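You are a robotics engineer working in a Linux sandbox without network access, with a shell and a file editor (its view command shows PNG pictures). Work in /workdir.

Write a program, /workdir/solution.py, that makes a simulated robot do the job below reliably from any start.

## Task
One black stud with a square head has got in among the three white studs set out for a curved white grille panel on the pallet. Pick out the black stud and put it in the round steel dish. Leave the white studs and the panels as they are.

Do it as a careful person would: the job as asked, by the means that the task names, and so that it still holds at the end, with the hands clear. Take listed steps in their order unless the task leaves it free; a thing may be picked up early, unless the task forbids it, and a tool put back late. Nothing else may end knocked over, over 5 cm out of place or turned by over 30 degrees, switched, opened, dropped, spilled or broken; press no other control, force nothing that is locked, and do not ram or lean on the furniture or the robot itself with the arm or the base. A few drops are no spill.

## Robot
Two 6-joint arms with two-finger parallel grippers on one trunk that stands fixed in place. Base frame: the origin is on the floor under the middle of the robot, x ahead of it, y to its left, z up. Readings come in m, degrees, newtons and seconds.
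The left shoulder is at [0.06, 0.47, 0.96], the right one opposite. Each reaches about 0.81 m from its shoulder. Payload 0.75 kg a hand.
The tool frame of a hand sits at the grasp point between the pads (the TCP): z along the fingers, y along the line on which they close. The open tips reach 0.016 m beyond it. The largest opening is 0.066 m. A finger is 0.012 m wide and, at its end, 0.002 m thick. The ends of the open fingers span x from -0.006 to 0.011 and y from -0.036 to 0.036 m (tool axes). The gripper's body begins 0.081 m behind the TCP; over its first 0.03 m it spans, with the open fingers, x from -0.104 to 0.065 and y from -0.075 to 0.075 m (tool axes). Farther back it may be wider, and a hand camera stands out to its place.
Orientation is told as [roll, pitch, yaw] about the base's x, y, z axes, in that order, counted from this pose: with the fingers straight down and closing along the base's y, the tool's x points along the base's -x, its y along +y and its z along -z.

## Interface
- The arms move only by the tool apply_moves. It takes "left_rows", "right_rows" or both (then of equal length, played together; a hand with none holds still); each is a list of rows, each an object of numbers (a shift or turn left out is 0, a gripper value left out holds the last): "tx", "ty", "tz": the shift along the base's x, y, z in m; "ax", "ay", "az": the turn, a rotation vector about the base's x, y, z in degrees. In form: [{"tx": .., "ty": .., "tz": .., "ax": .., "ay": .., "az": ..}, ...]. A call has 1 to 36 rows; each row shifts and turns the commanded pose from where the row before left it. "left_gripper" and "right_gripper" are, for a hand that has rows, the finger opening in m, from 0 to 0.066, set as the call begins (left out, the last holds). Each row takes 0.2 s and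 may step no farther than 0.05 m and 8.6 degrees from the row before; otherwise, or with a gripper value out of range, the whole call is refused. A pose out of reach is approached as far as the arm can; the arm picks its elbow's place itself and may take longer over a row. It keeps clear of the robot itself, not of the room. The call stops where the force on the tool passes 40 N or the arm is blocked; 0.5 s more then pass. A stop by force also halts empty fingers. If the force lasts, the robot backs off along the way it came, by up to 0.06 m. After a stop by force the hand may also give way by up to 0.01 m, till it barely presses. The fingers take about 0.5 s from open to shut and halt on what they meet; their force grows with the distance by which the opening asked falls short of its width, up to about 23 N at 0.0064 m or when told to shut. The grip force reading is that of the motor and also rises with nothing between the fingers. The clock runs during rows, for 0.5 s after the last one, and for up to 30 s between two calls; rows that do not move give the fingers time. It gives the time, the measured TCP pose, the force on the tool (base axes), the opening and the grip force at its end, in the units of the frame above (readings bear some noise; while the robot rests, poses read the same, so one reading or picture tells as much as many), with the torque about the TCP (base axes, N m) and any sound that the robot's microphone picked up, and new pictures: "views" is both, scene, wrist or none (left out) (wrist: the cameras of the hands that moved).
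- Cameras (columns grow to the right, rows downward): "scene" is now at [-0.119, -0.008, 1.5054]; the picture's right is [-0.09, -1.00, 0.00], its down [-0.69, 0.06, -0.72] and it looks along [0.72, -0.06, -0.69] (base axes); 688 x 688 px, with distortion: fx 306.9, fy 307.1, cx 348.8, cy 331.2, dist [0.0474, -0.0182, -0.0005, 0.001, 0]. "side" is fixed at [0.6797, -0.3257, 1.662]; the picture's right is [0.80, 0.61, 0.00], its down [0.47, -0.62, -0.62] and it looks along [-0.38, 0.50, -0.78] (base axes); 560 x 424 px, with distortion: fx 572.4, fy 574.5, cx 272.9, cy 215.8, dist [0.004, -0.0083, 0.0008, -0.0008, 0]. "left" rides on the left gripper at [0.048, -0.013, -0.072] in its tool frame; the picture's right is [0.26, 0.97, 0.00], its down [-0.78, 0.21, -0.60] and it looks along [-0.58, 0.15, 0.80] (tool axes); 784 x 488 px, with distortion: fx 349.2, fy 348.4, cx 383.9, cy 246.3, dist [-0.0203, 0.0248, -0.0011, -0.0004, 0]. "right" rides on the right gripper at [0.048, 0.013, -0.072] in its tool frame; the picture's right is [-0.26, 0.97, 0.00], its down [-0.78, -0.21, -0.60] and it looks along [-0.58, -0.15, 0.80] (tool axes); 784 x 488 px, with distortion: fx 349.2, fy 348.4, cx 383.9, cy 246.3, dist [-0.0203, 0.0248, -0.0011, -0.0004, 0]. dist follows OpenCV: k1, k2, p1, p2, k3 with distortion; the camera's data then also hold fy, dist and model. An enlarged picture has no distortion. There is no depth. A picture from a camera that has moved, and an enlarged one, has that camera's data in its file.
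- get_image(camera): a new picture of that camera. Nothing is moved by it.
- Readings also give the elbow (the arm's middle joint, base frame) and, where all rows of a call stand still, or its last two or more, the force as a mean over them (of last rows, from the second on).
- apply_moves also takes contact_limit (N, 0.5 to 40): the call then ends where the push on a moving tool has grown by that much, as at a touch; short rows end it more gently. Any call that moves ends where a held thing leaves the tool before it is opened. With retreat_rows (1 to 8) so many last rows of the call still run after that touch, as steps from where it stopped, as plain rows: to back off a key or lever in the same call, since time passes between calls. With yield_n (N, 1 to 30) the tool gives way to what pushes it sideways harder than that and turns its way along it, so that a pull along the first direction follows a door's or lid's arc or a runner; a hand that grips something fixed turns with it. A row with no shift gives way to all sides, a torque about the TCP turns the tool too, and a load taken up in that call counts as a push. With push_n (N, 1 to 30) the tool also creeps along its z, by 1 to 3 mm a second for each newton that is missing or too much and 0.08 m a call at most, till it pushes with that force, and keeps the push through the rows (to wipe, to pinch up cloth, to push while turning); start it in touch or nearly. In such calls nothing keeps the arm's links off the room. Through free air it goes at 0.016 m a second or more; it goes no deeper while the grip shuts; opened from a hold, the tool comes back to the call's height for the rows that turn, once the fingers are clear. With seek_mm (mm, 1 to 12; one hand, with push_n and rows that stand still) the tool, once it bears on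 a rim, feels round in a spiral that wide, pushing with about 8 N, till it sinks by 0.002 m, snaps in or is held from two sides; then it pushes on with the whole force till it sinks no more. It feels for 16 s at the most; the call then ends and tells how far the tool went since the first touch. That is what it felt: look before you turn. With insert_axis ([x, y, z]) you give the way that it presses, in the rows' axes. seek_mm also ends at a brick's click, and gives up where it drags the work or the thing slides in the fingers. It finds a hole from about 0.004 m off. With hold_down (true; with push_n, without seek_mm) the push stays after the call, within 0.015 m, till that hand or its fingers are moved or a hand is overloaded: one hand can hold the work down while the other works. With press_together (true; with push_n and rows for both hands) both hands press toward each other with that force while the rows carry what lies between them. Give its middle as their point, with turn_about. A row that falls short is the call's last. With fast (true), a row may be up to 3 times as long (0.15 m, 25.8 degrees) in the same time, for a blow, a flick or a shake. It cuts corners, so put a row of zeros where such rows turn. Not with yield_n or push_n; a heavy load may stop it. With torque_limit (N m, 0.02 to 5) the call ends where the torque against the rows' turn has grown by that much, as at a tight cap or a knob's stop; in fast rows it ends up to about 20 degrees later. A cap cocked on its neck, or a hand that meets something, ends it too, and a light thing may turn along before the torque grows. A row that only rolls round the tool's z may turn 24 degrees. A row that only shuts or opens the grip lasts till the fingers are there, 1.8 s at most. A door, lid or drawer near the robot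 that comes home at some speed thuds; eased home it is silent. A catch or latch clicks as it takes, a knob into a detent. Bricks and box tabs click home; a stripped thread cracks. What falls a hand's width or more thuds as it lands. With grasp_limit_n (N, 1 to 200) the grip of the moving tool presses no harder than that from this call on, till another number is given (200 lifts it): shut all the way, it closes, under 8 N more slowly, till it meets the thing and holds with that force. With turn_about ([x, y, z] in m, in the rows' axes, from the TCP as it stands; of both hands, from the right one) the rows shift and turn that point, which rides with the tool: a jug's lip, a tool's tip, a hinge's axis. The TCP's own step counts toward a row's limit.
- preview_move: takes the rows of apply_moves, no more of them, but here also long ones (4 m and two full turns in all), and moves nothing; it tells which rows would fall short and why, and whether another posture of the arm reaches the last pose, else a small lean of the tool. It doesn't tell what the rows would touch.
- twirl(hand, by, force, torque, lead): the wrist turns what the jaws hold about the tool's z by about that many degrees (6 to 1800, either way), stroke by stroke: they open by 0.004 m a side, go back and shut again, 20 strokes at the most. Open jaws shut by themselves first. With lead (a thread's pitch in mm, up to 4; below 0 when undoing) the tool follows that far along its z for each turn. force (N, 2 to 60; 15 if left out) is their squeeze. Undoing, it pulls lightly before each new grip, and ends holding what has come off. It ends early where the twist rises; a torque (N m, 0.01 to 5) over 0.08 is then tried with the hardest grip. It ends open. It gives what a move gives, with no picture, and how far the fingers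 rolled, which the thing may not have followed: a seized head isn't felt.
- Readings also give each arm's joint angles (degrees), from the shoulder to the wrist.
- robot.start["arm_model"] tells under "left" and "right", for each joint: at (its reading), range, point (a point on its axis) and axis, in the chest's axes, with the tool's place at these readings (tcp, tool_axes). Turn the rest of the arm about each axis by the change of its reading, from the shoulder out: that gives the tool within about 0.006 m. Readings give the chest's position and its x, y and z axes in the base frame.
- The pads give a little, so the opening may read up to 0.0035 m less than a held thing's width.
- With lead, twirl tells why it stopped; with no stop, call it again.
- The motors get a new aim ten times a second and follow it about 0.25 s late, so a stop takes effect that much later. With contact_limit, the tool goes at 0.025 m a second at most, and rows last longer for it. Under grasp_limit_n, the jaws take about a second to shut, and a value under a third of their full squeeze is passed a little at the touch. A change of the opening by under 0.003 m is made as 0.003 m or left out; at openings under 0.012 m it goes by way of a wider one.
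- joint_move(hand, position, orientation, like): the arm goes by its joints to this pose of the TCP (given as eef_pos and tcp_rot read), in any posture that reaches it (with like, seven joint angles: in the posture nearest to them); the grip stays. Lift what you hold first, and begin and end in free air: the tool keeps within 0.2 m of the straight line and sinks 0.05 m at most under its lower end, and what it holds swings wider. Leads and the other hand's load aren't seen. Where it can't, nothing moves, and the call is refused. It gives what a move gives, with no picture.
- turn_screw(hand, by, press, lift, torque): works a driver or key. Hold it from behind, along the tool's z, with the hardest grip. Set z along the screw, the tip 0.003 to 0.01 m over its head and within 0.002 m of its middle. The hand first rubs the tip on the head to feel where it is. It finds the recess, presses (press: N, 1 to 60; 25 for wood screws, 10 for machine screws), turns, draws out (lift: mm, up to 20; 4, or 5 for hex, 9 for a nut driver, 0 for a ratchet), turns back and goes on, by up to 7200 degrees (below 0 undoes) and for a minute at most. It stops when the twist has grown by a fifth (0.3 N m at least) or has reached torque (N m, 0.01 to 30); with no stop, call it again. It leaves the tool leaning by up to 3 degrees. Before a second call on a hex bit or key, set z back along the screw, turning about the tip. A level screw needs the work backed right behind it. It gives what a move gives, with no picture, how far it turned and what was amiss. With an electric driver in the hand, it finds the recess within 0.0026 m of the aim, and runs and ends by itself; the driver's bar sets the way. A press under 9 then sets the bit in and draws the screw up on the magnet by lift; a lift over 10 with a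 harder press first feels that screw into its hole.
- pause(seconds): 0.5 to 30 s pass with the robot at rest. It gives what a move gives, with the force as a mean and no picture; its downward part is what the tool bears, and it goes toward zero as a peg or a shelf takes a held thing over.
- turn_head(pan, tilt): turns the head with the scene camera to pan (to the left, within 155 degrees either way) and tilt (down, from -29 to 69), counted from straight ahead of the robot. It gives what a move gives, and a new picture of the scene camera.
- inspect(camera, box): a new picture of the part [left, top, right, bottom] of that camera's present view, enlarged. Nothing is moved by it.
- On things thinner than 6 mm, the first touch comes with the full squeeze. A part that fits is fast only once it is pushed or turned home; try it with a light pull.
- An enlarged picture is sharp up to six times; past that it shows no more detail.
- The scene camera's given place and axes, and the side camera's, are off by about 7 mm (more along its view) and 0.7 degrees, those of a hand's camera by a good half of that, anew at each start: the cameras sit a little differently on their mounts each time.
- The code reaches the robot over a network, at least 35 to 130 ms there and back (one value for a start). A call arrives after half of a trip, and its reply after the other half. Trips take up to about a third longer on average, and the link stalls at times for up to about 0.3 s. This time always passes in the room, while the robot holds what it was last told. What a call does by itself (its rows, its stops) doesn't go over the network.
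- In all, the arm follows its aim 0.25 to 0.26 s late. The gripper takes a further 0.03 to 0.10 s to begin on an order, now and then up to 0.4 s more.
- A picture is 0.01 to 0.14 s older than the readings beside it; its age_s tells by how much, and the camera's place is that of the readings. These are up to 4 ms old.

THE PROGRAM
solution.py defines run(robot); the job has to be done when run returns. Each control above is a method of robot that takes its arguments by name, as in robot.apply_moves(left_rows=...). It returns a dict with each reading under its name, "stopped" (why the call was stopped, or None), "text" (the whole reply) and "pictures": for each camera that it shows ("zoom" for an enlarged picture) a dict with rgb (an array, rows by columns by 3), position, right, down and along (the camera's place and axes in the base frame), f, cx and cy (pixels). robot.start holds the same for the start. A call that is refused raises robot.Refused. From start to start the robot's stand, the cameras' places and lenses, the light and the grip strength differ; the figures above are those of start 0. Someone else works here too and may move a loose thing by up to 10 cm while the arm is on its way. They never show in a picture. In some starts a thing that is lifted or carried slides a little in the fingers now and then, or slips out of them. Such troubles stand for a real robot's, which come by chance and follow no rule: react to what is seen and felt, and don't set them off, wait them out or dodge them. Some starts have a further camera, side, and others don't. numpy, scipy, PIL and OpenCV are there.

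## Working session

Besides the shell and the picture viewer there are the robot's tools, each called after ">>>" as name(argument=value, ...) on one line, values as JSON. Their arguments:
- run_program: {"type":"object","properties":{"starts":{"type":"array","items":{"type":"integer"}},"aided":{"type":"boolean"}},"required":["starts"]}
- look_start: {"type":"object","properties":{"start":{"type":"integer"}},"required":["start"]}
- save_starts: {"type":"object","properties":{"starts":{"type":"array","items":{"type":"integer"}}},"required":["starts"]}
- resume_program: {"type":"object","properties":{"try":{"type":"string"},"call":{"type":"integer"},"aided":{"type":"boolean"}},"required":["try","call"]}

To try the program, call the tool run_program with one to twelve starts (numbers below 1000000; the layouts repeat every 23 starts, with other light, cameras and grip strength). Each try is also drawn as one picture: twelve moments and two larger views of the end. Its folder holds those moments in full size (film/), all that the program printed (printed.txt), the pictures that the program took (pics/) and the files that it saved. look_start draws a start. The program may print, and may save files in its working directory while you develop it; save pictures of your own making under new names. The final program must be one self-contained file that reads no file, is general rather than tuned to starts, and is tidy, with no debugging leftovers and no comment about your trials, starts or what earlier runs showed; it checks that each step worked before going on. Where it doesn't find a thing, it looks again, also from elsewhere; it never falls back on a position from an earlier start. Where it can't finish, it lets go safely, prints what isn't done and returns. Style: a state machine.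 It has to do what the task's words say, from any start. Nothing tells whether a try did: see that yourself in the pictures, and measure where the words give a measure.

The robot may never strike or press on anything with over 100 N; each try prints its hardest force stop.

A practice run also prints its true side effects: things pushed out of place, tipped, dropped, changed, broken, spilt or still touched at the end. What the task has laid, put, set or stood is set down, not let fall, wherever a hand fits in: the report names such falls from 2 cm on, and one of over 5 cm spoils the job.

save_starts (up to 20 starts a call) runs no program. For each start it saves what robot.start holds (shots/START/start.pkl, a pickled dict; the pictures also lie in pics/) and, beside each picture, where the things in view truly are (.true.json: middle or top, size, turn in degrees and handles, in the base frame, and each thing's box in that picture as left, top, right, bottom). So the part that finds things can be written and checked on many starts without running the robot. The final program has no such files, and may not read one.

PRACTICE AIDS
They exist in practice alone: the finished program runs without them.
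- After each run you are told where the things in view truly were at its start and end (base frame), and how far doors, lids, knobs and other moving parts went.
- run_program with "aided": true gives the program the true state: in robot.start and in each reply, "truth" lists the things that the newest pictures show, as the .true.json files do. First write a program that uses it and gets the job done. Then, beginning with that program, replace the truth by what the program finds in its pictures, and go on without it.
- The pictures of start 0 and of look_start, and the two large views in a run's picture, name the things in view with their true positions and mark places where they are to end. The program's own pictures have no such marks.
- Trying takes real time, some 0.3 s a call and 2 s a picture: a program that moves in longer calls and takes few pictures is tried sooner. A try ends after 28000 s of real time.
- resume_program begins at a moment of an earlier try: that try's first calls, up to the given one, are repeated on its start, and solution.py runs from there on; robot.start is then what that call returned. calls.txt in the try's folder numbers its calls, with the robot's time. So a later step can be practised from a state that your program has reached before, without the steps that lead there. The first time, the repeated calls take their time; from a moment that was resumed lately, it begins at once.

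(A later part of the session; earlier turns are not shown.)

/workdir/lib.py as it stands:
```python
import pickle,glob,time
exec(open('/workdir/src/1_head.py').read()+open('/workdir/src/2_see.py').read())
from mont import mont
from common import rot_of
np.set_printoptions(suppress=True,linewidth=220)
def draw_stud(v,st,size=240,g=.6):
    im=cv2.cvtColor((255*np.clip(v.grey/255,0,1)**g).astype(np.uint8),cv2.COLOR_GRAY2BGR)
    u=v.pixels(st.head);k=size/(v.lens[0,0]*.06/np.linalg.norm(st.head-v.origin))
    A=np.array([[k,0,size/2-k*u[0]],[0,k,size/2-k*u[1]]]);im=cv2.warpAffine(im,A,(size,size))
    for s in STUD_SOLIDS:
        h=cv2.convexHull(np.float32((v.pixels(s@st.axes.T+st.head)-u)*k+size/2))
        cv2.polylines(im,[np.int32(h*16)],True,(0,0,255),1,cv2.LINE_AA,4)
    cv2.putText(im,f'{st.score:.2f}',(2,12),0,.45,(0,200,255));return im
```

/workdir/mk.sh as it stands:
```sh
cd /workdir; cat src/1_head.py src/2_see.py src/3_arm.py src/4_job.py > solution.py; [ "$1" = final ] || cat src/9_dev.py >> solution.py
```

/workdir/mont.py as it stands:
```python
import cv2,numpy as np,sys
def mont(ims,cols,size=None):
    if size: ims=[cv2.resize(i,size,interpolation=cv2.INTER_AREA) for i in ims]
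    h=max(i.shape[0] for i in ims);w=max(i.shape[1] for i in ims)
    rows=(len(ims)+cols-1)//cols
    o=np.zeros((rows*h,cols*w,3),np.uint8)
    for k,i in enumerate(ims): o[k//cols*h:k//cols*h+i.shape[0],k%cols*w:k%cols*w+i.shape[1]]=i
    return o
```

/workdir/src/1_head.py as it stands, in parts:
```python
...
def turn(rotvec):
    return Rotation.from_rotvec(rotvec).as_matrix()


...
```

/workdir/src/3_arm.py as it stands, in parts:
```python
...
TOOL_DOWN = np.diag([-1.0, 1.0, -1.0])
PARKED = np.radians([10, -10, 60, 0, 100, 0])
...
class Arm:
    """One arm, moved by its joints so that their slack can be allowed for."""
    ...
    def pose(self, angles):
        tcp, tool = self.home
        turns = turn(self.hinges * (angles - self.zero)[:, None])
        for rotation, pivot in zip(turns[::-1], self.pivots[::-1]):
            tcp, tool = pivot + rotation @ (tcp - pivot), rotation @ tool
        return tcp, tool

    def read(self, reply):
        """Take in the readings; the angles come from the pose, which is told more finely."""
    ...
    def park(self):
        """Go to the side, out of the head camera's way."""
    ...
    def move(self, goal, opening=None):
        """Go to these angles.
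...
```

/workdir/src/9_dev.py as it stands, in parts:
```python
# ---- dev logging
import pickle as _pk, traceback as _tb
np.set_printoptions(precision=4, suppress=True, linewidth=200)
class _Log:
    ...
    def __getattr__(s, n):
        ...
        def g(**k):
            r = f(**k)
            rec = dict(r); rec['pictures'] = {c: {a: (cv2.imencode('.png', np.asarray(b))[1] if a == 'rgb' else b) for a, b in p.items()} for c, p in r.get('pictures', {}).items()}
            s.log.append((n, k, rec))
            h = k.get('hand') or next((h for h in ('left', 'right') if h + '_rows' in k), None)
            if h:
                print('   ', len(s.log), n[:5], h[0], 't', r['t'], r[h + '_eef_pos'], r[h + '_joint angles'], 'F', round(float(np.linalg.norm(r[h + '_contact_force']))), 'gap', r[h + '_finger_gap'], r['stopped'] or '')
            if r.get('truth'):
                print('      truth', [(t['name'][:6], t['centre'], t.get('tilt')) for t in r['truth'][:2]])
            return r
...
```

```bash
cd /workdir && cat > b5.py <<'E'
from lib import *
import sys
exec(open('src/3_arm.py').read())
for st in map(int,sys.argv[2:]):
    class R: start=pickle.load(open(f'shots/{st}/start.pkl','rb'))
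    log=pickle.load(open(f'runs/{sys.argv[1]}_start{st}/log.pkl','rb'))
    h=next(h for n,k,r in log for h in('left','right') if h+'_rows' in k);a=Arm(R,h);print('start',st,h)
    for i,(n,k,r) in enumerate(log[:28]):
        if n=='joint_move' and k['hand']==h: p,T=a.pose(PARKED)
        elif h+'_rows' in k:
            for w in k[h+'_rows']:
                p=p+[w.get(c,0) for c in('tx','ty','tz')];T=turn(np.radians([w.get(c,0) for c in('ax','ay','az')]))@T
        else: continue
        a.read(r);q=least_squares(lambda q:np.r_[(a.pose(q)[0]-p)/.2,(a.pose(q)[1]-T).ravel()],a.angles+[0,0,.1,0,0,0]).x
        def rad(q):
            t,B=a.pose(q);return np.linalg.norm(t-.2*B[:,2]-a.pivots[1])
        print(i+1,len(k.get(h+'_rows',[])),'meas',np.degrees(a.angles[[1,2,4]]).round(1),'told',np.array(r[h+'_joint angles'])[[1,3,5]],'cmd',np.degrees(q[[1,2,4]]).round(1),'lag',np.degrees(q-a.angles).round(1),'dr',round((rad(q)-rad(a.angles))*1e3,1),[l for l in r['text'].split('\n') if not l.startswith(('left','right','t:','chest','head'))])
E
python3 b5.py 010 10 0 12 7
```

```text
start 10 left
1 0 meas [ -8.6  60.1 100.3] told [ -8.5  60.1 100.3] cmd [-10.  60. 100.] lag [-0.1 -1.4 -0.1 -0.1 -0.3 -0.2] dr 0.3 []
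6 16 meas [-11.9  27.4 100. ] told [-11.7  27.  100.1] cmd [-12.2  26.4 100. ] lag [-1.2 -0.3 -1.   1.1  0.  -0.2] dr 0.7 []
7 26 meas [45.1 29.7 65.3] told [45.1 29.6 65.3] cmd [45.7 27.4 65.9] lag [-0.   0.6 -2.3  0.1  0.6 -0.1] dr 1.8 []
10 5 meas [49.8 28.2 58.8] told [49.9 27.9 58.9] cmd [48.9 27.7 58.5] lag [ 0.1 -0.9 -0.5 -0.  -0.2  0.3] dr 0.4 []
13 5 meas [53.3 23.3 55.4] told [53.3 23.3 55.5] cmd [51.1 26.2 53.1] lag [ 0.1 -2.2  2.8  0.3 -2.3 -0.2] dr -1.8 []
16 7 meas [56.  20.4 49.1] told [55.9 20.5 49. ] cmd [54.9 21.5 47.8] lag [ 0.1 -1.1  1.1 -0.3 -1.2  0.2] dr -0.5 []
19 4 meas [58.  19.4 51.8] told [58.  19.4 51.8] cmd [57.4 18.4 51.6] lag [-0.3 -0.6 -1.   0.  -0.2  0.1] dr 0.4 []
22 3 meas [59.3 18.4 52.1] told [59.1 18.8 51.8] cmd [58.7 17.3 52.2] lag [ 0.2 -0.6 -1.1 -0.2  0.2  0.2] dr 0.3 []
25 3 meas [60.4 15.5 53.7] told [60.7 14.9 54.1] cmd [59.3 16.2 53.4] lag [ 0.2 -1.1  0.7  0.  -0.3  0. ] dr -0.1 []
start 0 right
2 0 meas [ -8.5  59.9 100.4] told [ -8.5  59.9 100.4] cmd [-10.  60. 100.] lag [-0.  -1.5  0.1 -0.2 -0.4 -0.1] dr -0.3 []
6 16 meas [-11.4  27.3 100.2] told [-11.5  27.3 100.2] cmd [-12.1  26.4 100. ] lag [-0.1 -0.7 -0.9  0.1 -0.2 -0.1] dr 0.6 []
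7 24 meas [42.  29.5 72. ] told [41.9 29.7 71.9] cmd [42.1 27.4 72.3] lag [ 0.1  0.1 -2.1  0.   0.3 -0.1] dr 1.7 []
10 7 meas [48.2 28.1 62.4] told [48.2 28.2 62.3] cmd [47.4 27.9 62. ] lag [-0.1 -0.8 -0.2  0.  -0.4 -0. ] dr 0.1 []
13 4 meas [51.6 24.9 59.1] told [51.4 25.3 58.8] cmd [50.  26.3 57.4] lag [-0.  -1.6  1.4 -0.2 -1.7 -0. ] dr -1.0 []
16 6 meas [54.6 23.2 52.9] told [54.5 23.3 53. ] cmd [53.6 23.1 52.3] lag [ 0.  -0.9 -0.1 -0.2 -0.6  0.1] dr 0.1 []
19 3 meas [55.7 22.3 55.7] told [55.7 22.4 55.7] cmd [55.1 21.3 55.9] lag [ 0.  -0.6 -1.  -0.2  0.2  0. ] dr 0.5 []
22 3 meas [56.7 20.6 56.4] told [56.6 20.9 56.3] cmd [55.9 20.3 56.1] lag [ 0.  -0.9 -0.3 -0.3 -0.3  0.2] dr 0.1 []
25 3 meas [56.9 20.1 56.3] told [56.7 20.5 56.1] cmd [56.4 18.6 56.9] lag [ 0.2 -0.5 -1.5 -0.2  0.6  0.2] dr 0.6 []
start 12 right
2 0 meas [ -8.2  59.4 100.7] told [ -8.2  59.5 100.7] cmd [-10.  60. 100.] lag [-0.2 -1.8  0.6  0.1 -0.7 -0.1] dr -1.3 []
6 15 meas [-11.6  28.8  99.5] told [-11.6  28.7  99.5] cmd [-11.8  26.4 100. ] lag [-0.6 -0.2 -2.4  0.6  0.5 -0.2] dr 1.8 []
7 27 meas [45.9 28.3 69.5] told [45.7 28.6 69.3] cmd [45.6 27.4 69.1] lag [-0.  -0.3 -0.9  0.2 -0.4 -0.2] dr 0.7 []
10 6 meas [49.3 28.8 62. ] told [49.1 29.2 61.8] cmd [48.5 29.  61.5] lag [ 0.2 -0.8  0.1 -0.2 -0.6  0.1] dr -0.1 []
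13 5 meas [51.4 29.1 56.1] told [51.4 29.2 56.1] cmd [50.7 29.2 55.3] lag [ 0.2 -0.7  0.   0.  -0.8 -0. ] dr -0.0 []
16 6 meas [53.9 30.4 47.4] told [54.  30.4 47.4] cmd [53.9 29.5 47.1] lag [ 0.1 -0.  -0.9  0.2 -0.2  0.1] dr 0.8 []
19 4 meas [53.9 30.9 46.4] told [54.  30.8 46.5] cmd [53.9 29.5 47.1] lag [ 0.1  0.  -1.4  0.   0.7  0.1] dr 1.2 []
21 5 meas [50.5 29.6 48.1] told [50.6 29.6 48.1] cmd [47.  30.  47.1] lag [ 0.1 -3.5  0.3  0.2 -0.9 -0. ] dr -0.3 []
23 15 meas [44.6 30.6 80.4] told [44.7 30.5 80.5] cmd [42.1 29.5 81. ] lag [ 0.1 -2.5 -1.1  0.1  0.6  0.1] dr 1.0 []
26 6 meas [51.4 30.3 79.7] told [51.4 30.4 79.6] cmd [51.  30.3 79.5] lag [ 0.1 -0.5 -0.  -0.2 -0.2  0.3] dr 0.0 []
27 2 meas [51.4 30.6 79.1] told [51.4 30.7 79.1] cmd [51.4 30.3 79.5] lag [ 0.1 -0.  -0.3 -0.3  0.4  0.2] dr 0.3 []
start 7 left
1 0 meas [ -8.3  60.6 100.4] told [ -8.3  60.6 100.4] cmd [-10.  60. 100.] lag [-0.3 -1.7 -0.6 -0.  -0.4 -0.1] dr 1.4 []
6 16 meas [-11.3  27.5  99.8] told [-11.4  27.8  99.6] cmd [-11.9  26.4 100. ] lag [-0.9 -0.6 -1.1  0.8  0.2 -0.1] dr 0.8 []
7 26 meas [46.5 28.2 64.4] told [46.3 28.6 64.2] cmd [46.5 27.4 64.8] lag [ 0.2 -0.  -0.8 -0.1  0.4  0.1] dr 0.6 []
10 4 meas [48.7 29.6 58.9] told [48.7 29.5 59. ] cmd [49.1 27.7 59.9] lag [ 0.1  0.5 -1.9 -0.1  1.   0.1] dr 1.6 []
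13 5 meas [52.9 28.1 53.1] told [52.9 28.  53.2] cmd [52.  28.  52.9] lag [-0.1 -0.9 -0.2  0.1 -0.2 -0. ] dr 0.1 []
16 5 meas [55.3 26.6 46.8] told [55.3 26.6 46.8] cmd [54.4 26.4 46.2] lag [ 0.2 -0.8 -0.2 -0.  -0.6 -0.1] dr 0.2 []
19 3 meas [55.9 25.2 48.5] told [55.9 25.2 48.5] cmd [55.3 24.8 48.4] lag [ 0.1 -0.7 -0.4  0.  -0.2 -0. ] dr 0.3 []
22 3 meas [55.9 25.  48.3] told [56.  24.8 48.4] cmd [56.1 23.3 48.8] lag [ 0.1  0.1 -1.7  0.   0.5 -0. ] dr 1.0 []
25 3 meas [56.  26.6 47.5] told [56.2 26.2 47.7] cmd [56.1 23.1 48.9] lag [ 0.1  0.2 -3.4  0.1  1.4  0. ] dr 2.2 []
```

```bash
cd /workdir && python3 - <<'E'
s=open('src/9_dev.py').read()
s=s.replace("import pickle as _pk, traceback as _tb","import pickle as _pk, traceback as _tb, builtins as _bi\n_out = open('verbose.txt', 'w')\ndef vprint(*a):\n    _bi.print(*a, file=_out, flush=True)")
s=s.replace("print('   ', len","vprint('   ', len").replace("            if r.get('truth'):\n                print('      truth', [(t['name'][:6], t['centre'], t.get('tilt')) for t in r['truth'][:2]])","            tr = [(t['name'][:6], t['centre'], t.get('tilt'), t.get('yaw')) for t in r.get('truth', [])[:2]]\n            if tr and tr != s.__dict__.get('tr'):\n                vprint('      truth', tr); s.tr = tr")
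open('src/9_dev.py','w').write(s)
E
cat > probe.py <<'E'

def run(robot):
    arm = Arm(robot, 'left'); arm.park()
    def show(tag, r):
        arm.read(r)
        print(tag, r['t'], (arm.tcp*1e3).round(1), np.degrees(arm.angles).round(2)[[0,1,2,4]], round(float(np.linalg.norm(r['left_contact_force']))))
    show('in', arm.move(np.radians([38, 45, 24, 0, 50, 0])))
    for k in range(3): show('pause', robot.pause(seconds=1.0))
    for k in range(8): show('z1', robot.apply_moves(left_rows=[{}]))
    for k in range(6): show('z6', robot.apply_moves(left_rows=[{}]*6))
    for k in range(3): show('pause', robot.pause(seconds=2.0))
    for k in range(4): show('cl', robot.apply_moves(left_rows=[{}]*2, contact_limit=39))
    for k in range(4): show('gr', robot.apply_moves(left_rows=[{}], left_gripper=[.03,.05][k%2]))
E
cat src/1_head.py src/3_arm.py probe.py > solution.py
```

```text
(no output)
```

>>> run_program(starts=[10], aided=true)

```text
start 10: the program ran to its end; ended at 48 s after 31 calls; force stops 0; side effects: none; picture: runs/011_start10/film.png
truly, at the start (base frame, m): grille stud middle [0.663, 0.047, 0.974], turned -90.0 degrees; steel parts dish middle [0.48, 0.08, 0.941], turned -90.0 degrees; left-hand grille panel middle [0.608, 0.079, 0.953], turned -90.0 degrees
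truly, at the end (base frame, m): grille stud middle [0.663, 0.047, 0.974], turned -90.0 degrees; steel parts dish middle [0.48, 0.08, 0.941], turned -90.0 degrees; grille stud middle [0.701, 0.023, 0.974], turned -90.0 degrees; grille stud middle [0.703, 0.051, 0.974], turned -90.0 degrees; grille stud middle [0.704, 0.079, 0.974], turned -90.0 degrees; left-hand grille panel middle [0.608, 0.079, 0.953], turned -90.0 degrees; right-hand grille panel middle [0.884, 0.045, 0.953], turned -90.0 degrees
in 11.3 [ 616.7   33.1 1135.1] [38.37 43.81 27.05 48.79] 19
pause 12.9 [ 616.8   32.8 1135.1] [38.39 43.81 27.11 48.62] 17
pause 14.4 [ 616.8   32.6 1135.1] [38.4  43.88 26.97 48.69] 14
pause 15.9 [ 616.9   32.4 1134.9] [38.38 43.96 26.86 48.72] 13
z1 16.7 [ 616.9   32.3 1134.8] [38.39 43.98 26.85 48.71] 13
z1 17.5 [ 616.9   32.3 1134.8] [38.39 43.98 26.84 48.72] 13
z1 18.2 [ 616.9   32.2 1134.7] [38.4  44.   26.83 48.71] 12
z1 19.0 [ 616.9   32.1 1134.7] [38.41 44.04 26.76 48.75] 12
z1 19.7 [ 616.9   32.  1134.6] [38.41 44.06 26.74 48.74] 11
z1 20.5 [ 616.9   31.9 1134.5] [38.42 44.08 26.73 48.74] 12
z1 21.2 [ 616.9   31.9 1134.4] [38.42 44.06 26.79 48.7 ] 12
z1 22.0 [ 616.9   31.8 1134.6] [38.43 44.14 26.6  48.81] 10
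z6 23.8 [ 617.    31.7 1134.4] [38.43 44.18 26.55 48.81] 10
z6 25.5 [ 617.    31.5 1134.2] [38.45 44.22 26.52 48.8 ] 8
z6 27.3 [ 617.    31.5 1134. ] [38.45 44.18 26.64 48.72] 8
z6 29.0 [ 617.1   31.4 1133.8] [38.42 44.22 26.6  48.72] 8
z6 30.8 [ 617.1   31.3 1133.6] [38.43 44.22 26.65 48.68] 8
z6 32.5 [ 617.1   30.9 1133. ] [38.46 44.25 26.71 48.58] 8
pause 35.1 [ 617.2   30.8 1132.7] [38.46 44.27 26.72 48.55] 6
pause 37.6 [ 617.    30.9 1132.5] [38.47 44.09 27.1  48.35] 7
pause 40.1 [ 617.1   30.8 1132.2] [38.47 44.12 27.11 48.31] 6
cl 41.1 [ 617.1   30.8 1132.1] [38.47 44.1  27.17 48.28] 5
cl 42.1 [ 617.1   30.8 1132. ] [38.47 44.25 26.85 48.55] 6
cl 43.0 [ 617.2   30.6 1132. ] [38.48 44.38 26.61 48.66] 5
cl 44.0 [ 617.2   30.6 1131.9] [38.48 44.35 26.67 48.62] 6
gr 44.9 [ 616.2   31.4 1134.9] [38.48 44.38 25.95 49.41] 31
gr 45.9 [ 616.2   31.3 1135.3] [38.52 44.53 25.58 49.63] 30
gr 46.8 [ 616.3   31.4 1135.9] [38.47 44.7  25.14 49.9 ] 30
gr 47.8 [ 616.3   31.3 1135.9] [38.51 44.75 25.04 49.95] 20
```

```bash
cd /workdir && cat > probe.py <<'E'

def run(robot):
    import pickle
    arm = Arm(robot, 'left'); arm.park(); L = []
    def show(tag, r):
        arm.read(r); L.append((tag, {k: v for k, v in r.items() if k != 'pictures'}))
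    show('in', arm.move(np.radians([38, 45, 28, 0, 50, 0])))
    z = [{}]*3
    for k in range(10): show('tiny', robot.apply_moves(left_rows=[{'tz': 1e-5*(-1)**k}]+z))
    for k in range(10): show('1mm', robot.apply_moves(left_rows=[{'ty': 1e-3}, {'ty': -1e-3}]+z))
    for k in range(8): show('same', robot.apply_moves(left_rows=z, left_gripper=.066))
    for k in range(10): show('gr', robot.apply_moves(left_rows=z, left_gripper=[.03,.05][k%2]))
    for k in range(8): show('cl', robot.apply_moves(left_rows=[{'ty': 1e-3}, {'ty': -1e-3}]+z, contact_limit=39))
    for k in range(6): show('other', robot.apply_moves(right_rows=[{'ty': 1e-3}, {'ty': -1e-3}]+z))
    tcp, tool = arm.pose(arm.command)
    for k in range(8):
        try: show('jm', robot.joint_move(hand='left', position=tcp.tolist(), orientation=Rotation.from_matrix(tool @ TOOL_DOWN).as_euler("xyz", degrees=True).tolist()))
        except robot.Refused as e: print(e)
    pickle.dump((L, arm.command), open('log.pkl', 'wb'))
E
cat src/1_head.py src/3_arm.py probe.py > solution.py
cat > b6.py <<'E'
from lib import *
import sys
exec(open('src/3_arm.py').read())
d=sys.argv[1];st=int(d.split('start')[1])
class R: start=pickle.load(open(f'shots/{st}/start.pkl','rb'))
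a=Arm(R,'left');L,c=pickle.load(open(d+'/log.pkl','rb'));print(np.degrees(c))
for tag,r in L:
    a.read(r);p,T=a.pose(a.angles);J=[]
    for j in range(6):
        p2,T2=a.pose(a.angles+1e-6*np.eye(6)[j]);J.append(np.r_[p2-p,Rotation.from_matrix(T2@T.T).as_rotvec()]/1e-6)
    tau=np.array(J)@np.r_[r.get('left_mean force',r['left_contact_force']),r['left_wrist_torque']]
    print(tag,(a.tcp*1e3).round(1),np.degrees(a.angles).round(1),tau.round(2)[[0,1,2,4]],r['stopped'] or '')
E
```

```text
(no output)
```

>>> run_program(starts=[10], aided=true)

```text
start 10: the program ran to its end; ended at 91 s after 63 calls; force stops 0; side effects: none; picture: runs/012_start10/film.png
truly, at the start (base frame, m): grille stud middle [0.663, 0.047, 0.974], turned -90.0 degrees; steel parts dish middle [0.48, 0.08, 0.941], turned -90.0 degrees; left-hand grille panel middle [0.608, 0.079, 0.953], turned -90.0 degrees
truly, at the end (base frame, m): grille stud middle [0.663, 0.047, 0.974], turned -90.0 degrees; steel parts dish middle [0.48, 0.08, 0.941], turned -90.0 degrees; grille stud middle [0.701, 0.023, 0.974], turned -90.0 degrees; grille stud middle [0.703, 0.051, 0.974], turned -90.0 degrees; grille stud middle [0.704, 0.079, 0.974], turned -90.0 degrees; left-hand grille panel middle [0.608, 0.079, 0.953], turned -90.0 degrees; right-hand grille panel middle [0.884, 0.045, 0.953], turned -90.0 degrees
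```

```bash
cd /workdir && python3 b6.py runs/012_start10
```

```text
[38.2 44.4 28.4  0.5 49.5 -0.5]
in [ 614.7   32.  1103.5] [38.2 44.4 29.6  0.4 49.9 -0.2] [-0.14  0.47  2.67  3.1 ] 
tiny [ 614.7   31.7 1103.5] [38.2 44.5 29.4  0.4 50.  -0.2] [-0.18  0.14  2.35  2.89] 
tiny [ 614.7   31.5 1103.4] [38.2 44.4 29.7  0.5 49.7 -0.3] [-0.11  0.12  2.13  2.62] 
tiny [ 614.7   31.3 1103.2] [38.2 44.5 29.7  0.5 49.7 -0.3] [-0.13 -0.06  1.86  2.38] 
tiny [ 614.7   31.2 1103.1] [38.2 44.5 29.7  0.5 49.7 -0.3] [-0.17 -0.02  1.73  2.19] 
tiny [ 614.7   31.  1103. ] [38.3 44.6 29.6  0.5 49.7 -0.3] [-0.09 -0.39  1.39  1.98] 
tiny [ 614.7   30.9 1102.9] [38.3 44.6 29.6  0.5 49.7 -0.2] [-0.21 -0.43  1.24  1.81] 
tiny [ 614.9   30.8 1103. ] [38.3 44.7 29.3  0.5 49.8 -0.2] [-0.14 -0.41  1.17  1.73] 
tiny [ 614.9   30.7 1102.9] [38.3 44.7 29.3  0.5 49.8 -0.2] [ 0.04 -0.46  1.03  1.57] 
tiny [ 614.9   30.6 1102.7] [38.3 44.7 29.3  0.5 49.8 -0.2] [-0.17 -0.6   0.87  1.45] 
tiny [ 614.9   30.4 1102.6] [38.3 44.8 29.2  0.4 49.8 -0.2] [-0.17 -0.42  0.91  1.39] 
1mm [ 614.4   30.  1102.2] [38.3 44.7 29.6  0.7 49.6 -0.5] [0.4  1.46 3.5  3.37] 
1mm [ 615.1   29.7 1103.3] [38.3 44.9 28.9  0.7 49.8 -0.5] [0.45 1.19 3.27 3.25] 
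1mm [ 615.5   29.5 1103.5] [38.3 45.2 28.3  0.7 50.1 -0.5] [ 0.11 -0.7   0.55  1.07] 
1mm [ 615.7   29.2 1099. ] [38.3 45.2 29.2  0.7 49.6 -0.5] [ 0.29 -3.05 -3.22 -2.09] 
1mm [ 615.8   29.3 1097.3] [38.3 45.2 29.3  0.7 49.6 -0.5] [ 0.11 -2.92 -3.38 -2.35] 
1mm [ 615.7   29.2 1098.3] [38.3 45.2 29.2  0.7 49.7 -0.5] [0.08 1.95 3.49 3.12] 
1mm [ 615.8   29.2 1098.4] [38.3 45.3 29.   0.7 49.7 -0.5] [-0.02  1.25  2.68  2.5 ] 
1mm [ 615.8   29.2 1098.4] [38.3 45.3 29.   0.7 49.7 -0.5] [ 0.06 -0.15  0.26  0.36] 
1mm [ 615.5   29.8 1104. ] [38.2 45.2 28.3  0.7 50.2 -0.5] [0.49 2.69 4.91 4.41] 
1mm [ 615.7   29.8 1104.5] [38.2 45.2 28.2  0.7 50.1 -0.5] [0.35 2.49 4.92 4.54] 
same [ 615.9   29.8 1104.8] [38.2 45.4 27.8  0.7 50.3 -0.5] [0.28 2.24 4.5  4.19] 
same [ 616.    29.8 1104.8] [38.2 45.4 27.8  0.7 50.4 -0.6] [0.06 1.7  3.9  3.78] 
same [ 616.1   29.9 1104.8] [38.2 45.4 27.7  0.8 50.4 -0.6] [0.19 1.53 3.55 3.46] 
same [ 616.1   29.9 1104.8] [38.2 45.4 27.7  0.8 50.4 -0.6] [0.29 1.13 3.03 3.03] 
same [ 616.2   29.9 1104.8] [38.2 45.5 27.6  0.8 50.4 -0.6] [0.17 0.96 2.81 2.88] 
same [ 616.3   29.9 1104.7] [38.2 45.5 27.6  0.8 50.4 -0.6] [0.31 0.85 2.55 2.61] 
same [ 616.3   29.9 1104.6] [38.2 45.5 27.7  0.8 50.4 -0.6] [-0.01  0.51  2.1   2.24] 
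same [ 616.3   29.8 1104.4] [38.2 45.5 27.7  0.8 50.4 -0.6] [0.03 0.32 1.67 1.82] 
gr [ 617.1   29.6 1098.4] [38.2 45.6 28.5  0.6 49.8 -0.5] [-0.22 -2.3  -2.29 -1.38] 
gr [ 616.7   30.3 1098.3] [38.2 45.4 28.7  0.4 50.  -0.5] [0.24 1.72 2.94 2.69] 
gr [ 616.7   30.3 1098.8] [38.2 45.4 28.8  0.4 49.9 -0.5] [0.14 2.48 4.27 3.81] 
gr [ 616.7   30.  1099.4] [38.2 45.4 28.6  0.4 49.9 -0.4] [0.37 2.56 4.42 3.97] 
gr [ 617.4   29.7 1096.1] [38.2 45.6 28.8  0.4 49.7 -0.5] [-0.08 -1.56 -1.9  -1.32] 
gr [ 617.2   29.9 1099.1] [38.2 45.5 28.6  0.4 49.7 -0.5] [-0.22  1.56  2.72  2.33] 
gr [ 617.6   29.7 1095.5] [38.2 45.5 29.3  0.5 49.3 -0.5] [-0.08 -0.64 -0.36 -0.23] 
gr [ 617.4   29.9 1095.5] [38.2 45.5 29.2  0.6 49.5 -0.6] [0.02 2.78 3.77 2.9 ] 
gr [ 617.2   30.  1095.6] [38.2 45.5 29.   0.6 49.7 -0.6] [0.12 3.04 4.02 3.07] 
gr [ 616.5   29.9 1102.1] [38.2 45.5 28.1  0.6 50.2 -0.5] [-0.17  2.65  4.48  3.94] 
cl [ 616.8   30.  1100.2] [38.2 45.6 28.1  0.6 50.2 -0.6] [0.18 2.16 3.96 3.6 ] 
cl [ 616.7   30.  1102.2] [38.2 45.6 27.9  0.6 50.3 -0.6] [-0.13  2.18  3.95  3.54] 
cl [ 616.6   29.9 1099. ] [38.2 45.5 28.5  0.6 50.1 -0.6] [ 0.01 -0.26  0.84  1.24] 
cl [ 616.7   29.9 1099. ] [38.2 45.5 28.4  0.6 50.1 -0.6] [0.24 0.01 1.06 1.37] 
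cl [ 616.8   30.  1103.7] [38.2 45.7 27.4  0.6 50.6 -0.5] [0.29 0.93 2.65 2.81] 
cl [ 616.7   29.9 1101.6] [38.2 45.7 27.8  0.6 50.4 -0.5] [0.05 0.93 2.35 2.34] 
cl [ 616.7   29.9 1104. ] [38.2 45.8 27.2  0.6 50.7 -0.5] [0.15 2.31 4.58 4.31] 
cl [ 617.7   29.2 1092.6] [38.2 46.  28.5  0.5 50.  -0.4] [ 0.31 -2.64 -3.72 -2.94] 
other [ 617.7   29.2 1092.4] [38.2 46.  28.6  0.5 50.  -0.4] [ 0.19 -2.25 -3.24 -2.59] 
other [ 617.7   29.3 1092.2] [38.2 45.9 28.7  0.5 49.9 -0.4] [ 0.29 -1.82 -2.71 -2.19] 
other [ 617.6   29.4 1091.8] [38.2 45.8 29.1  0.5 49.7 -0.4] [ 0.15 -1.32 -2.26 -1.91] 
other [ 617.7   29.4 1091.7] [38.2 45.8 29.1  0.5 49.7 -0.4] [ 0.07 -1.23 -2.   -1.64] 
other [ 617.7   29.5 1091.7] [38.2 45.8 29.1  0.5 49.6 -0.4] [ 0.2  -0.72 -1.57 -1.41] 
other [ 617.7   29.5 1091.7] [38.2 45.8 29.1  0.7 49.6 -0.5] [ 0.07 -0.97 -1.57 -1.3 ] 
jm [ 617.7   29.5 1091.6] [38.2 45.8 29.2  0.7 49.6 -0.5] [-0.12 -0.84 -1.37 -1.12] 
jm [ 617.7   29.5 1091.6] [38.2 45.8 29.2  0.7 49.6 -0.5] [-0.18 -0.6  -1.08 -0.9 ] 
jm [ 617.7   29.5 1091.6] [38.2 45.8 29.2  0.7 49.6 -0.5] [-0.   -0.64 -1.15 -0.96] 
jm [ 617.7   29.5 1091.6] [38.2 45.8 29.2  0.7 49.6 -0.5] [-0.28 -0.55 -1.17 -1.04] 
jm [ 617.7   29.6 1091.7] [38.2 45.7 29.2  0.7 49.6 -0.6] [ 0.75 -0.37 -0.92 -0.85] 
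jm [ 617.7   29.6 1091.7] [38.2 45.7 29.2  0.7 49.6 -0.6] [ 0.16 -0.4  -0.88 -0.79] 
jm [ 617.7   29.6 1091.7] [38.2 45.7 29.2  0.7 49.6 -0.6] [-0.17 -0.12 -0.78 -0.82] 
jm [ 617.7   29.6 1091.7] [38.2 45.7 29.2  0.7 49.6 -0.6] [ 0.14 -0.46 -0.92 -0.79] 
```

```bash
cd /workdir && cat > probe.py <<'E'

def run(robot):
    import pickle
    arm = Arm(robot, 'left'); arm.park(); L = []
    def show(tag, r):
        arm.read(r); L.append((tag, {k: v for k, v in r.items() if k != 'pictures'}))
    show('in', arm.move(np.radians([38, 45, 28, 0, 50, 0])))
    def jm(tag, q):
        q = np.radians(q); tcp, tool = arm.pose(q)
        try:
            r = robot.joint_move(hand='left', position=tcp.tolist(), orientation=Rotation.from_matrix(tool @ TOOL_DOWN).as_euler("xyz", degrees=True).tolist(), like=np.insert(np.degrees(q), 2, 0).tolist())
            show(tag + ' %.1f' % r['t'], r)
        except robot.Refused as e: print(e)
    for k in range(7):
        jm('up', [38, 39, 26.5, 0, 54, 0])
        jm('dn', [38, 45, 28, 0, 50, 0])
    for k in range(6):
        jm('step', [38, 45.3+.3*k, 28, 0, 50, 0])
    pickle.dump((L, arm.command), open('log.pkl', 'wb'))
E
cat src/1_head.py src/3_arm.py probe.py > solution.py
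python3 - <<'E'
import pickle,numpy as np
for st in (1,2,4,5,8,11,12):
    log=pickle.load(open(f'/workdir/runs/010_start{st}/log.pkl','rb'))
    for i,(n,k,r) in enumerate(log):
        for h in('left','right'):
            if k.get(h+'_gripper')==0: print(st,(np.array(r[h+'_eef_pos'])-log[i-2][2][h+'_eef_pos']).round(4))
E
```

```text
Traceback (most recent call last):
  File "<stdin>", line 6, in <module>
KeyError: 'left_eef_pos'
```

>>> run_program(starts=[10], aided=true)

```text
start 10: the program ran to its end; ended at 28 s after 23 calls; force stops 0; side effects: none; picture: runs/013_start10/film.png
truly, at the start (base frame, m): grille stud middle [0.663, 0.047, 0.974], turned -90.0 degrees; steel parts dish middle [0.48, 0.08, 0.941], turned -90.0 degrees; left-hand grille panel middle [0.608, 0.079, 0.953], turned -90.0 degrees
truly, at the end (base frame, m): grille stud middle [0.663, 0.047, 0.974], turned -90.0 degrees; steel parts dish middle [0.48, 0.08, 0.941], turned -90.0 degrees; grille stud middle [0.701, 0.023, 0.974], turned -90.0 degrees; grille stud middle [0.703, 0.051, 0.974], turned -90.0 degrees; grille stud middle [0.704, 0.079, 0.974], turned -90.0 degrees; left-hand grille panel middle [0.608, 0.079, 0.953], turned -90.0 degrees; right-hand grille panel middle [0.884, 0.045, 0.953], turned -90.0 degrees
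```

```bash
cd /workdir && python3 b6.py runs/013_start10
```

```text
[38.2 44.4 28.4  0.5 49.5 -0.5]
in [ 614.7   30.9 1102.9] [38.4 44.  30.9 -0.3 48.6  0.3] [-0.28  2.93  5.52  4.76] 
up 11.8 [ 605.4   42.1 1141.1] [38.1 42.5 26.3  0.2 54.4 -0.4] [0.66 4.44 2.51 0.52] 
dn 12.7 [ 618.2   33.7 1102.8] [38.  45.  28.9 -0.1 49.9 -0. ] [ 0.59 -3.39 -2.6  -1.16] 
up 13.5 [ 605.5   43.  1141.9] [38.1 42.4 26.3 -0.1 54.5  0. ] [ 0.53  2.21 -0.6  -2.14] 
dn 14.4 [ 618.2   33.5 1101. ] [38.  45.4 28.2 -0.  50.6  0. ] [0.15 0.11 1.41 1.82] 
up 15.3 [ 605.1   42.9 1143.9] [38.1 42.3 26.1 -0.1 54.6  0.1] [ 0.6  -0.67 -3.31 -3.84] 
dn 16.1 [ 618.1   33.1 1101.3] [38.  45.4 28.2  0.1 50.4  0. ] [ 0.42 -1.79 -0.22  0.86] 
up 17.0 [ 605.1   43.  1141.5] [38.1 42.2 26.5 -0.1 54.5  0.1] [0.38 3.91 2.12 0.31] 
dn 17.9 [ 618.1   33.5 1102.6] [38.  45.  28.9  0.  49.8  0.1] [ 0.41 -3.26 -2.35 -0.94] 
up 18.8 [ 605.1   42.5 1141.6] [38.1 42.3 26.5  0.1 54.4  0.1] [-0.02  5.12  3.07  0.83] 
dn 19.6 [ 617.9   33.1 1103.5] [38.  45.  28.7  0.2 49.9  0.1] [ 0.   -3.95 -2.73 -1.04] 
up 20.5 [ 605.4   42.7 1142.2] [38.1 42.3 26.4  0.  54.4 -0. ] [ 0.06  1.97 -0.86 -2.31] 
dn 21.4 [ 617.9   33.4 1103. ] [38.  45.  28.8  0.2 49.9 -0. ] [ 0.05 -3.18 -2.3  -0.93] 
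up 22.3 [ 605.2   43.  1141.4] [38.  41.9 27.3  0.2 53.8 -0.1] [0.65 5.32 3.11 0.76] 
dn 23.1 [ 618.2   33.4 1102.6] [38.  45.2 28.4  0.2 50.2 -0. ] [ 0.82 -3.61 -2.65 -1.13] 
step 23.9 [ 619.3   32.5 1096.3] [38.  45.5 28.9  0.2 49.7 -0. ] [ 0.19 -3.39 -2.74 -1.33] 
step 24.7 [ 619.6   31.9 1093.3] [38.  45.9 28.7  0.1 49.9  0. ] [-0.08 -1.41  0.4   1.25] 
step 25.4 [ 620.5   31.8 1087.2] [38.  46.2 29.   0.2 49.7 -0.1] [0.29 0.14 2.49 2.94] 
step 26.2 [ 621.3   31.  1082.7] [38.  47.  28.2  0.2 50.3 -0. ] [0.26 2.72 5.22 4.78] 
step 27.0 [ 621.8   30.7 1079.2] [38.  46.9 28.9  0.2 49.8 -0. ] [-0.25 -3.25 -2.92 -1.64] 
step 27.7 [ 622.3   30.5 1075.3] [38.  47.5 28.3  0.2 50.3 -0.1] [-0.07  2.24  4.74  4.46] 
```

```bash
cd /workdir && python3 - <<'E'
import pickle,numpy as np
for st in (1,2,4,5,8,11,12):
    log=pickle.load(open(f'/workdir/runs/010_start{st}/log.pkl','rb'))
    for i,(n,k,r) in enumerate(log):
        for h in('left','right'):
            if k.get(h+'_gripper')==0: print(st,(np.array(r[h+'_eef_pos'])-log[i-3][2][h+'_eef_pos']).round(4),(np.array(r[h+'_joint angles'])-log[i-3][2][h+'_joint angles']).round(1),r[h+'_finger_force'],r['truth'][0]['centre'])
L,c=pickle.load(open('runs/013_start10/log.pkl','rb'))
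for t,r in L[1:]: print(t[:4],np.array(r['left_joint angles'])[[1,3,5]],r['left_contact_force'],end=' | ')
print(L[3][1]['text'][-300:])
E
python3 - <<'E'
import sys;sys.path.insert(0,'/workdir')
from lib import *
ims=[]
for st in (1,2,5,8,11,12):
    log=pickle.load(open(f'/workdir/runs/010_start{st}/log.pkl','rb'))
    i=next(i for i,(n,k,r) in enumerate(log) if 0 in (k.get('left_gripper'),k.get('right_gripper')))
    P=[r for n,k,r in log[i:] if n=='get_image']
    for r in (P[0],P[2],P[4]):
        im=cv2.imdecode(list(r['pictures'].values())[0]['rgb'],1)[...,::-1];ims.append((255*(cv2.resize(im,(392,244),interpolation=cv2.INTER_AREA)/255)**.65).astype(np.uint8))
cv2.imwrite('/workdir/m1.png',mont(ims[:12],3))
E
```

```text
1 [ 0.0003 -0.0002  0.0014] [-0.1  0.3  0.  -0.7  0.3  0.4 -0.1] 30.3 [0.663, 0.046, 0.975]
2 [ 0.0006  0.0005 -0.0028] [ 0.   0.2  0.   0.  -0.3 -0.1  0.5] 32.1 [0.663, -0.004, 0.975]
4 [ 0.0002 -0.0001 -0.0001] [ 0.   0.1  0.  -0.1  0.3 -0.1  0. ] 24.1 [0.662, 0.046, 0.975]
5 [ 0.      0.0002 -0.0007] [ 0.   0.4  0.  -0.9  0.   0.8  0. ] 20.8 [0.662, -0.003, 0.975]
8 [ 0.0005 -0.0005 -0.0013] [ 0.  -0.3  0.   1.1  0.  -1.5 -0.1] 33.3 [0.662, -0.005, 0.975]
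11 [ 0.0001 -0.0002 -0.0003] [ 0.   0.1  0.   0.   0.2 -0.1  0. ] 30.7 [0.664, -0.002, 0.975]
12 [ 0.0008  0.001  -0.0007] [ 0.1  0.   0.   0.4  0.  -0.9  0.2] 28.7 [0.614, -0.003, 0.975]
up 1 [42.4 26.4 54.4] [1.1, -2.0, -6.3] | dn 1 [45.  28.8 50. ] [3.3, -3.7, 6.4] | up 1 [42.4 26.  54.7] [13.0, -11.2, 1.2] | dn 1 [45.5 28.  50.7] [-8.0, 6.0, -1.5] | up 1 [42.3 26.  54.6] [19.7, -16.6, 8.3] | dn 1 [45.3 28.3 50.4] [-5.6, 3.6, 1.8] | up 1 [42.4 26.2 54.7] [1.6, -1.9, -5.5] | dn 1 [44.9 29.  49.8] [2.4, -2.6, 5.9] | up 1 [42.2 26.7 54.2] [0.8, -0.6, -7.6] | dn 1 [45.1 28.5 50.1] [2.2, -1.8, 6.7] | up 2 [42.5 26.  54.6] [14.2, -11.3, 1.9] | dn 2 [45.  28.8 50. ] [2.6, -2.1, 5.7] | up 2 [41.9 27.2 53.9] [0.8, -1.9, -7.7] | dn 2 [45.1 28.5 50.2] [2.5, -3.5, 6.5] | step [45.7 28.5 50. ] [4.7, -4.0, 6.6] | step [45.9 28.6 49.9] [-8.6, 6.9, -0.1] | step [46.3 28.8 49.9] [-16.2, 12.1, -3.8] | step [46.8 28.4 50.2] [-24.8, 19.0, -9.8] | step [46.9 28.8 49.8] [7.0, -5.0, 6.6] | step [47.5 28.1 50.4] [-23.3, 18.4, -8.5] | 15, 0.11, -0.04]
right_finger_gap: 0.0659
right_finger_force: 0.2
right_joint angles: [60.0, 17.0, 0.0, 50.0, 0.0, 113.8, 59.8]
right_elbow: [0.1322, -0.3446, 1.2301]
chest position: [0.0001, 0.0001, 0.9601]
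chest axes: [[1.0, 0.0, 0.0], [0.0, 1.0, 0.0], [0.0, 0.0, 1.0]]
head pan, tilt: [14.6, 47.2]
```

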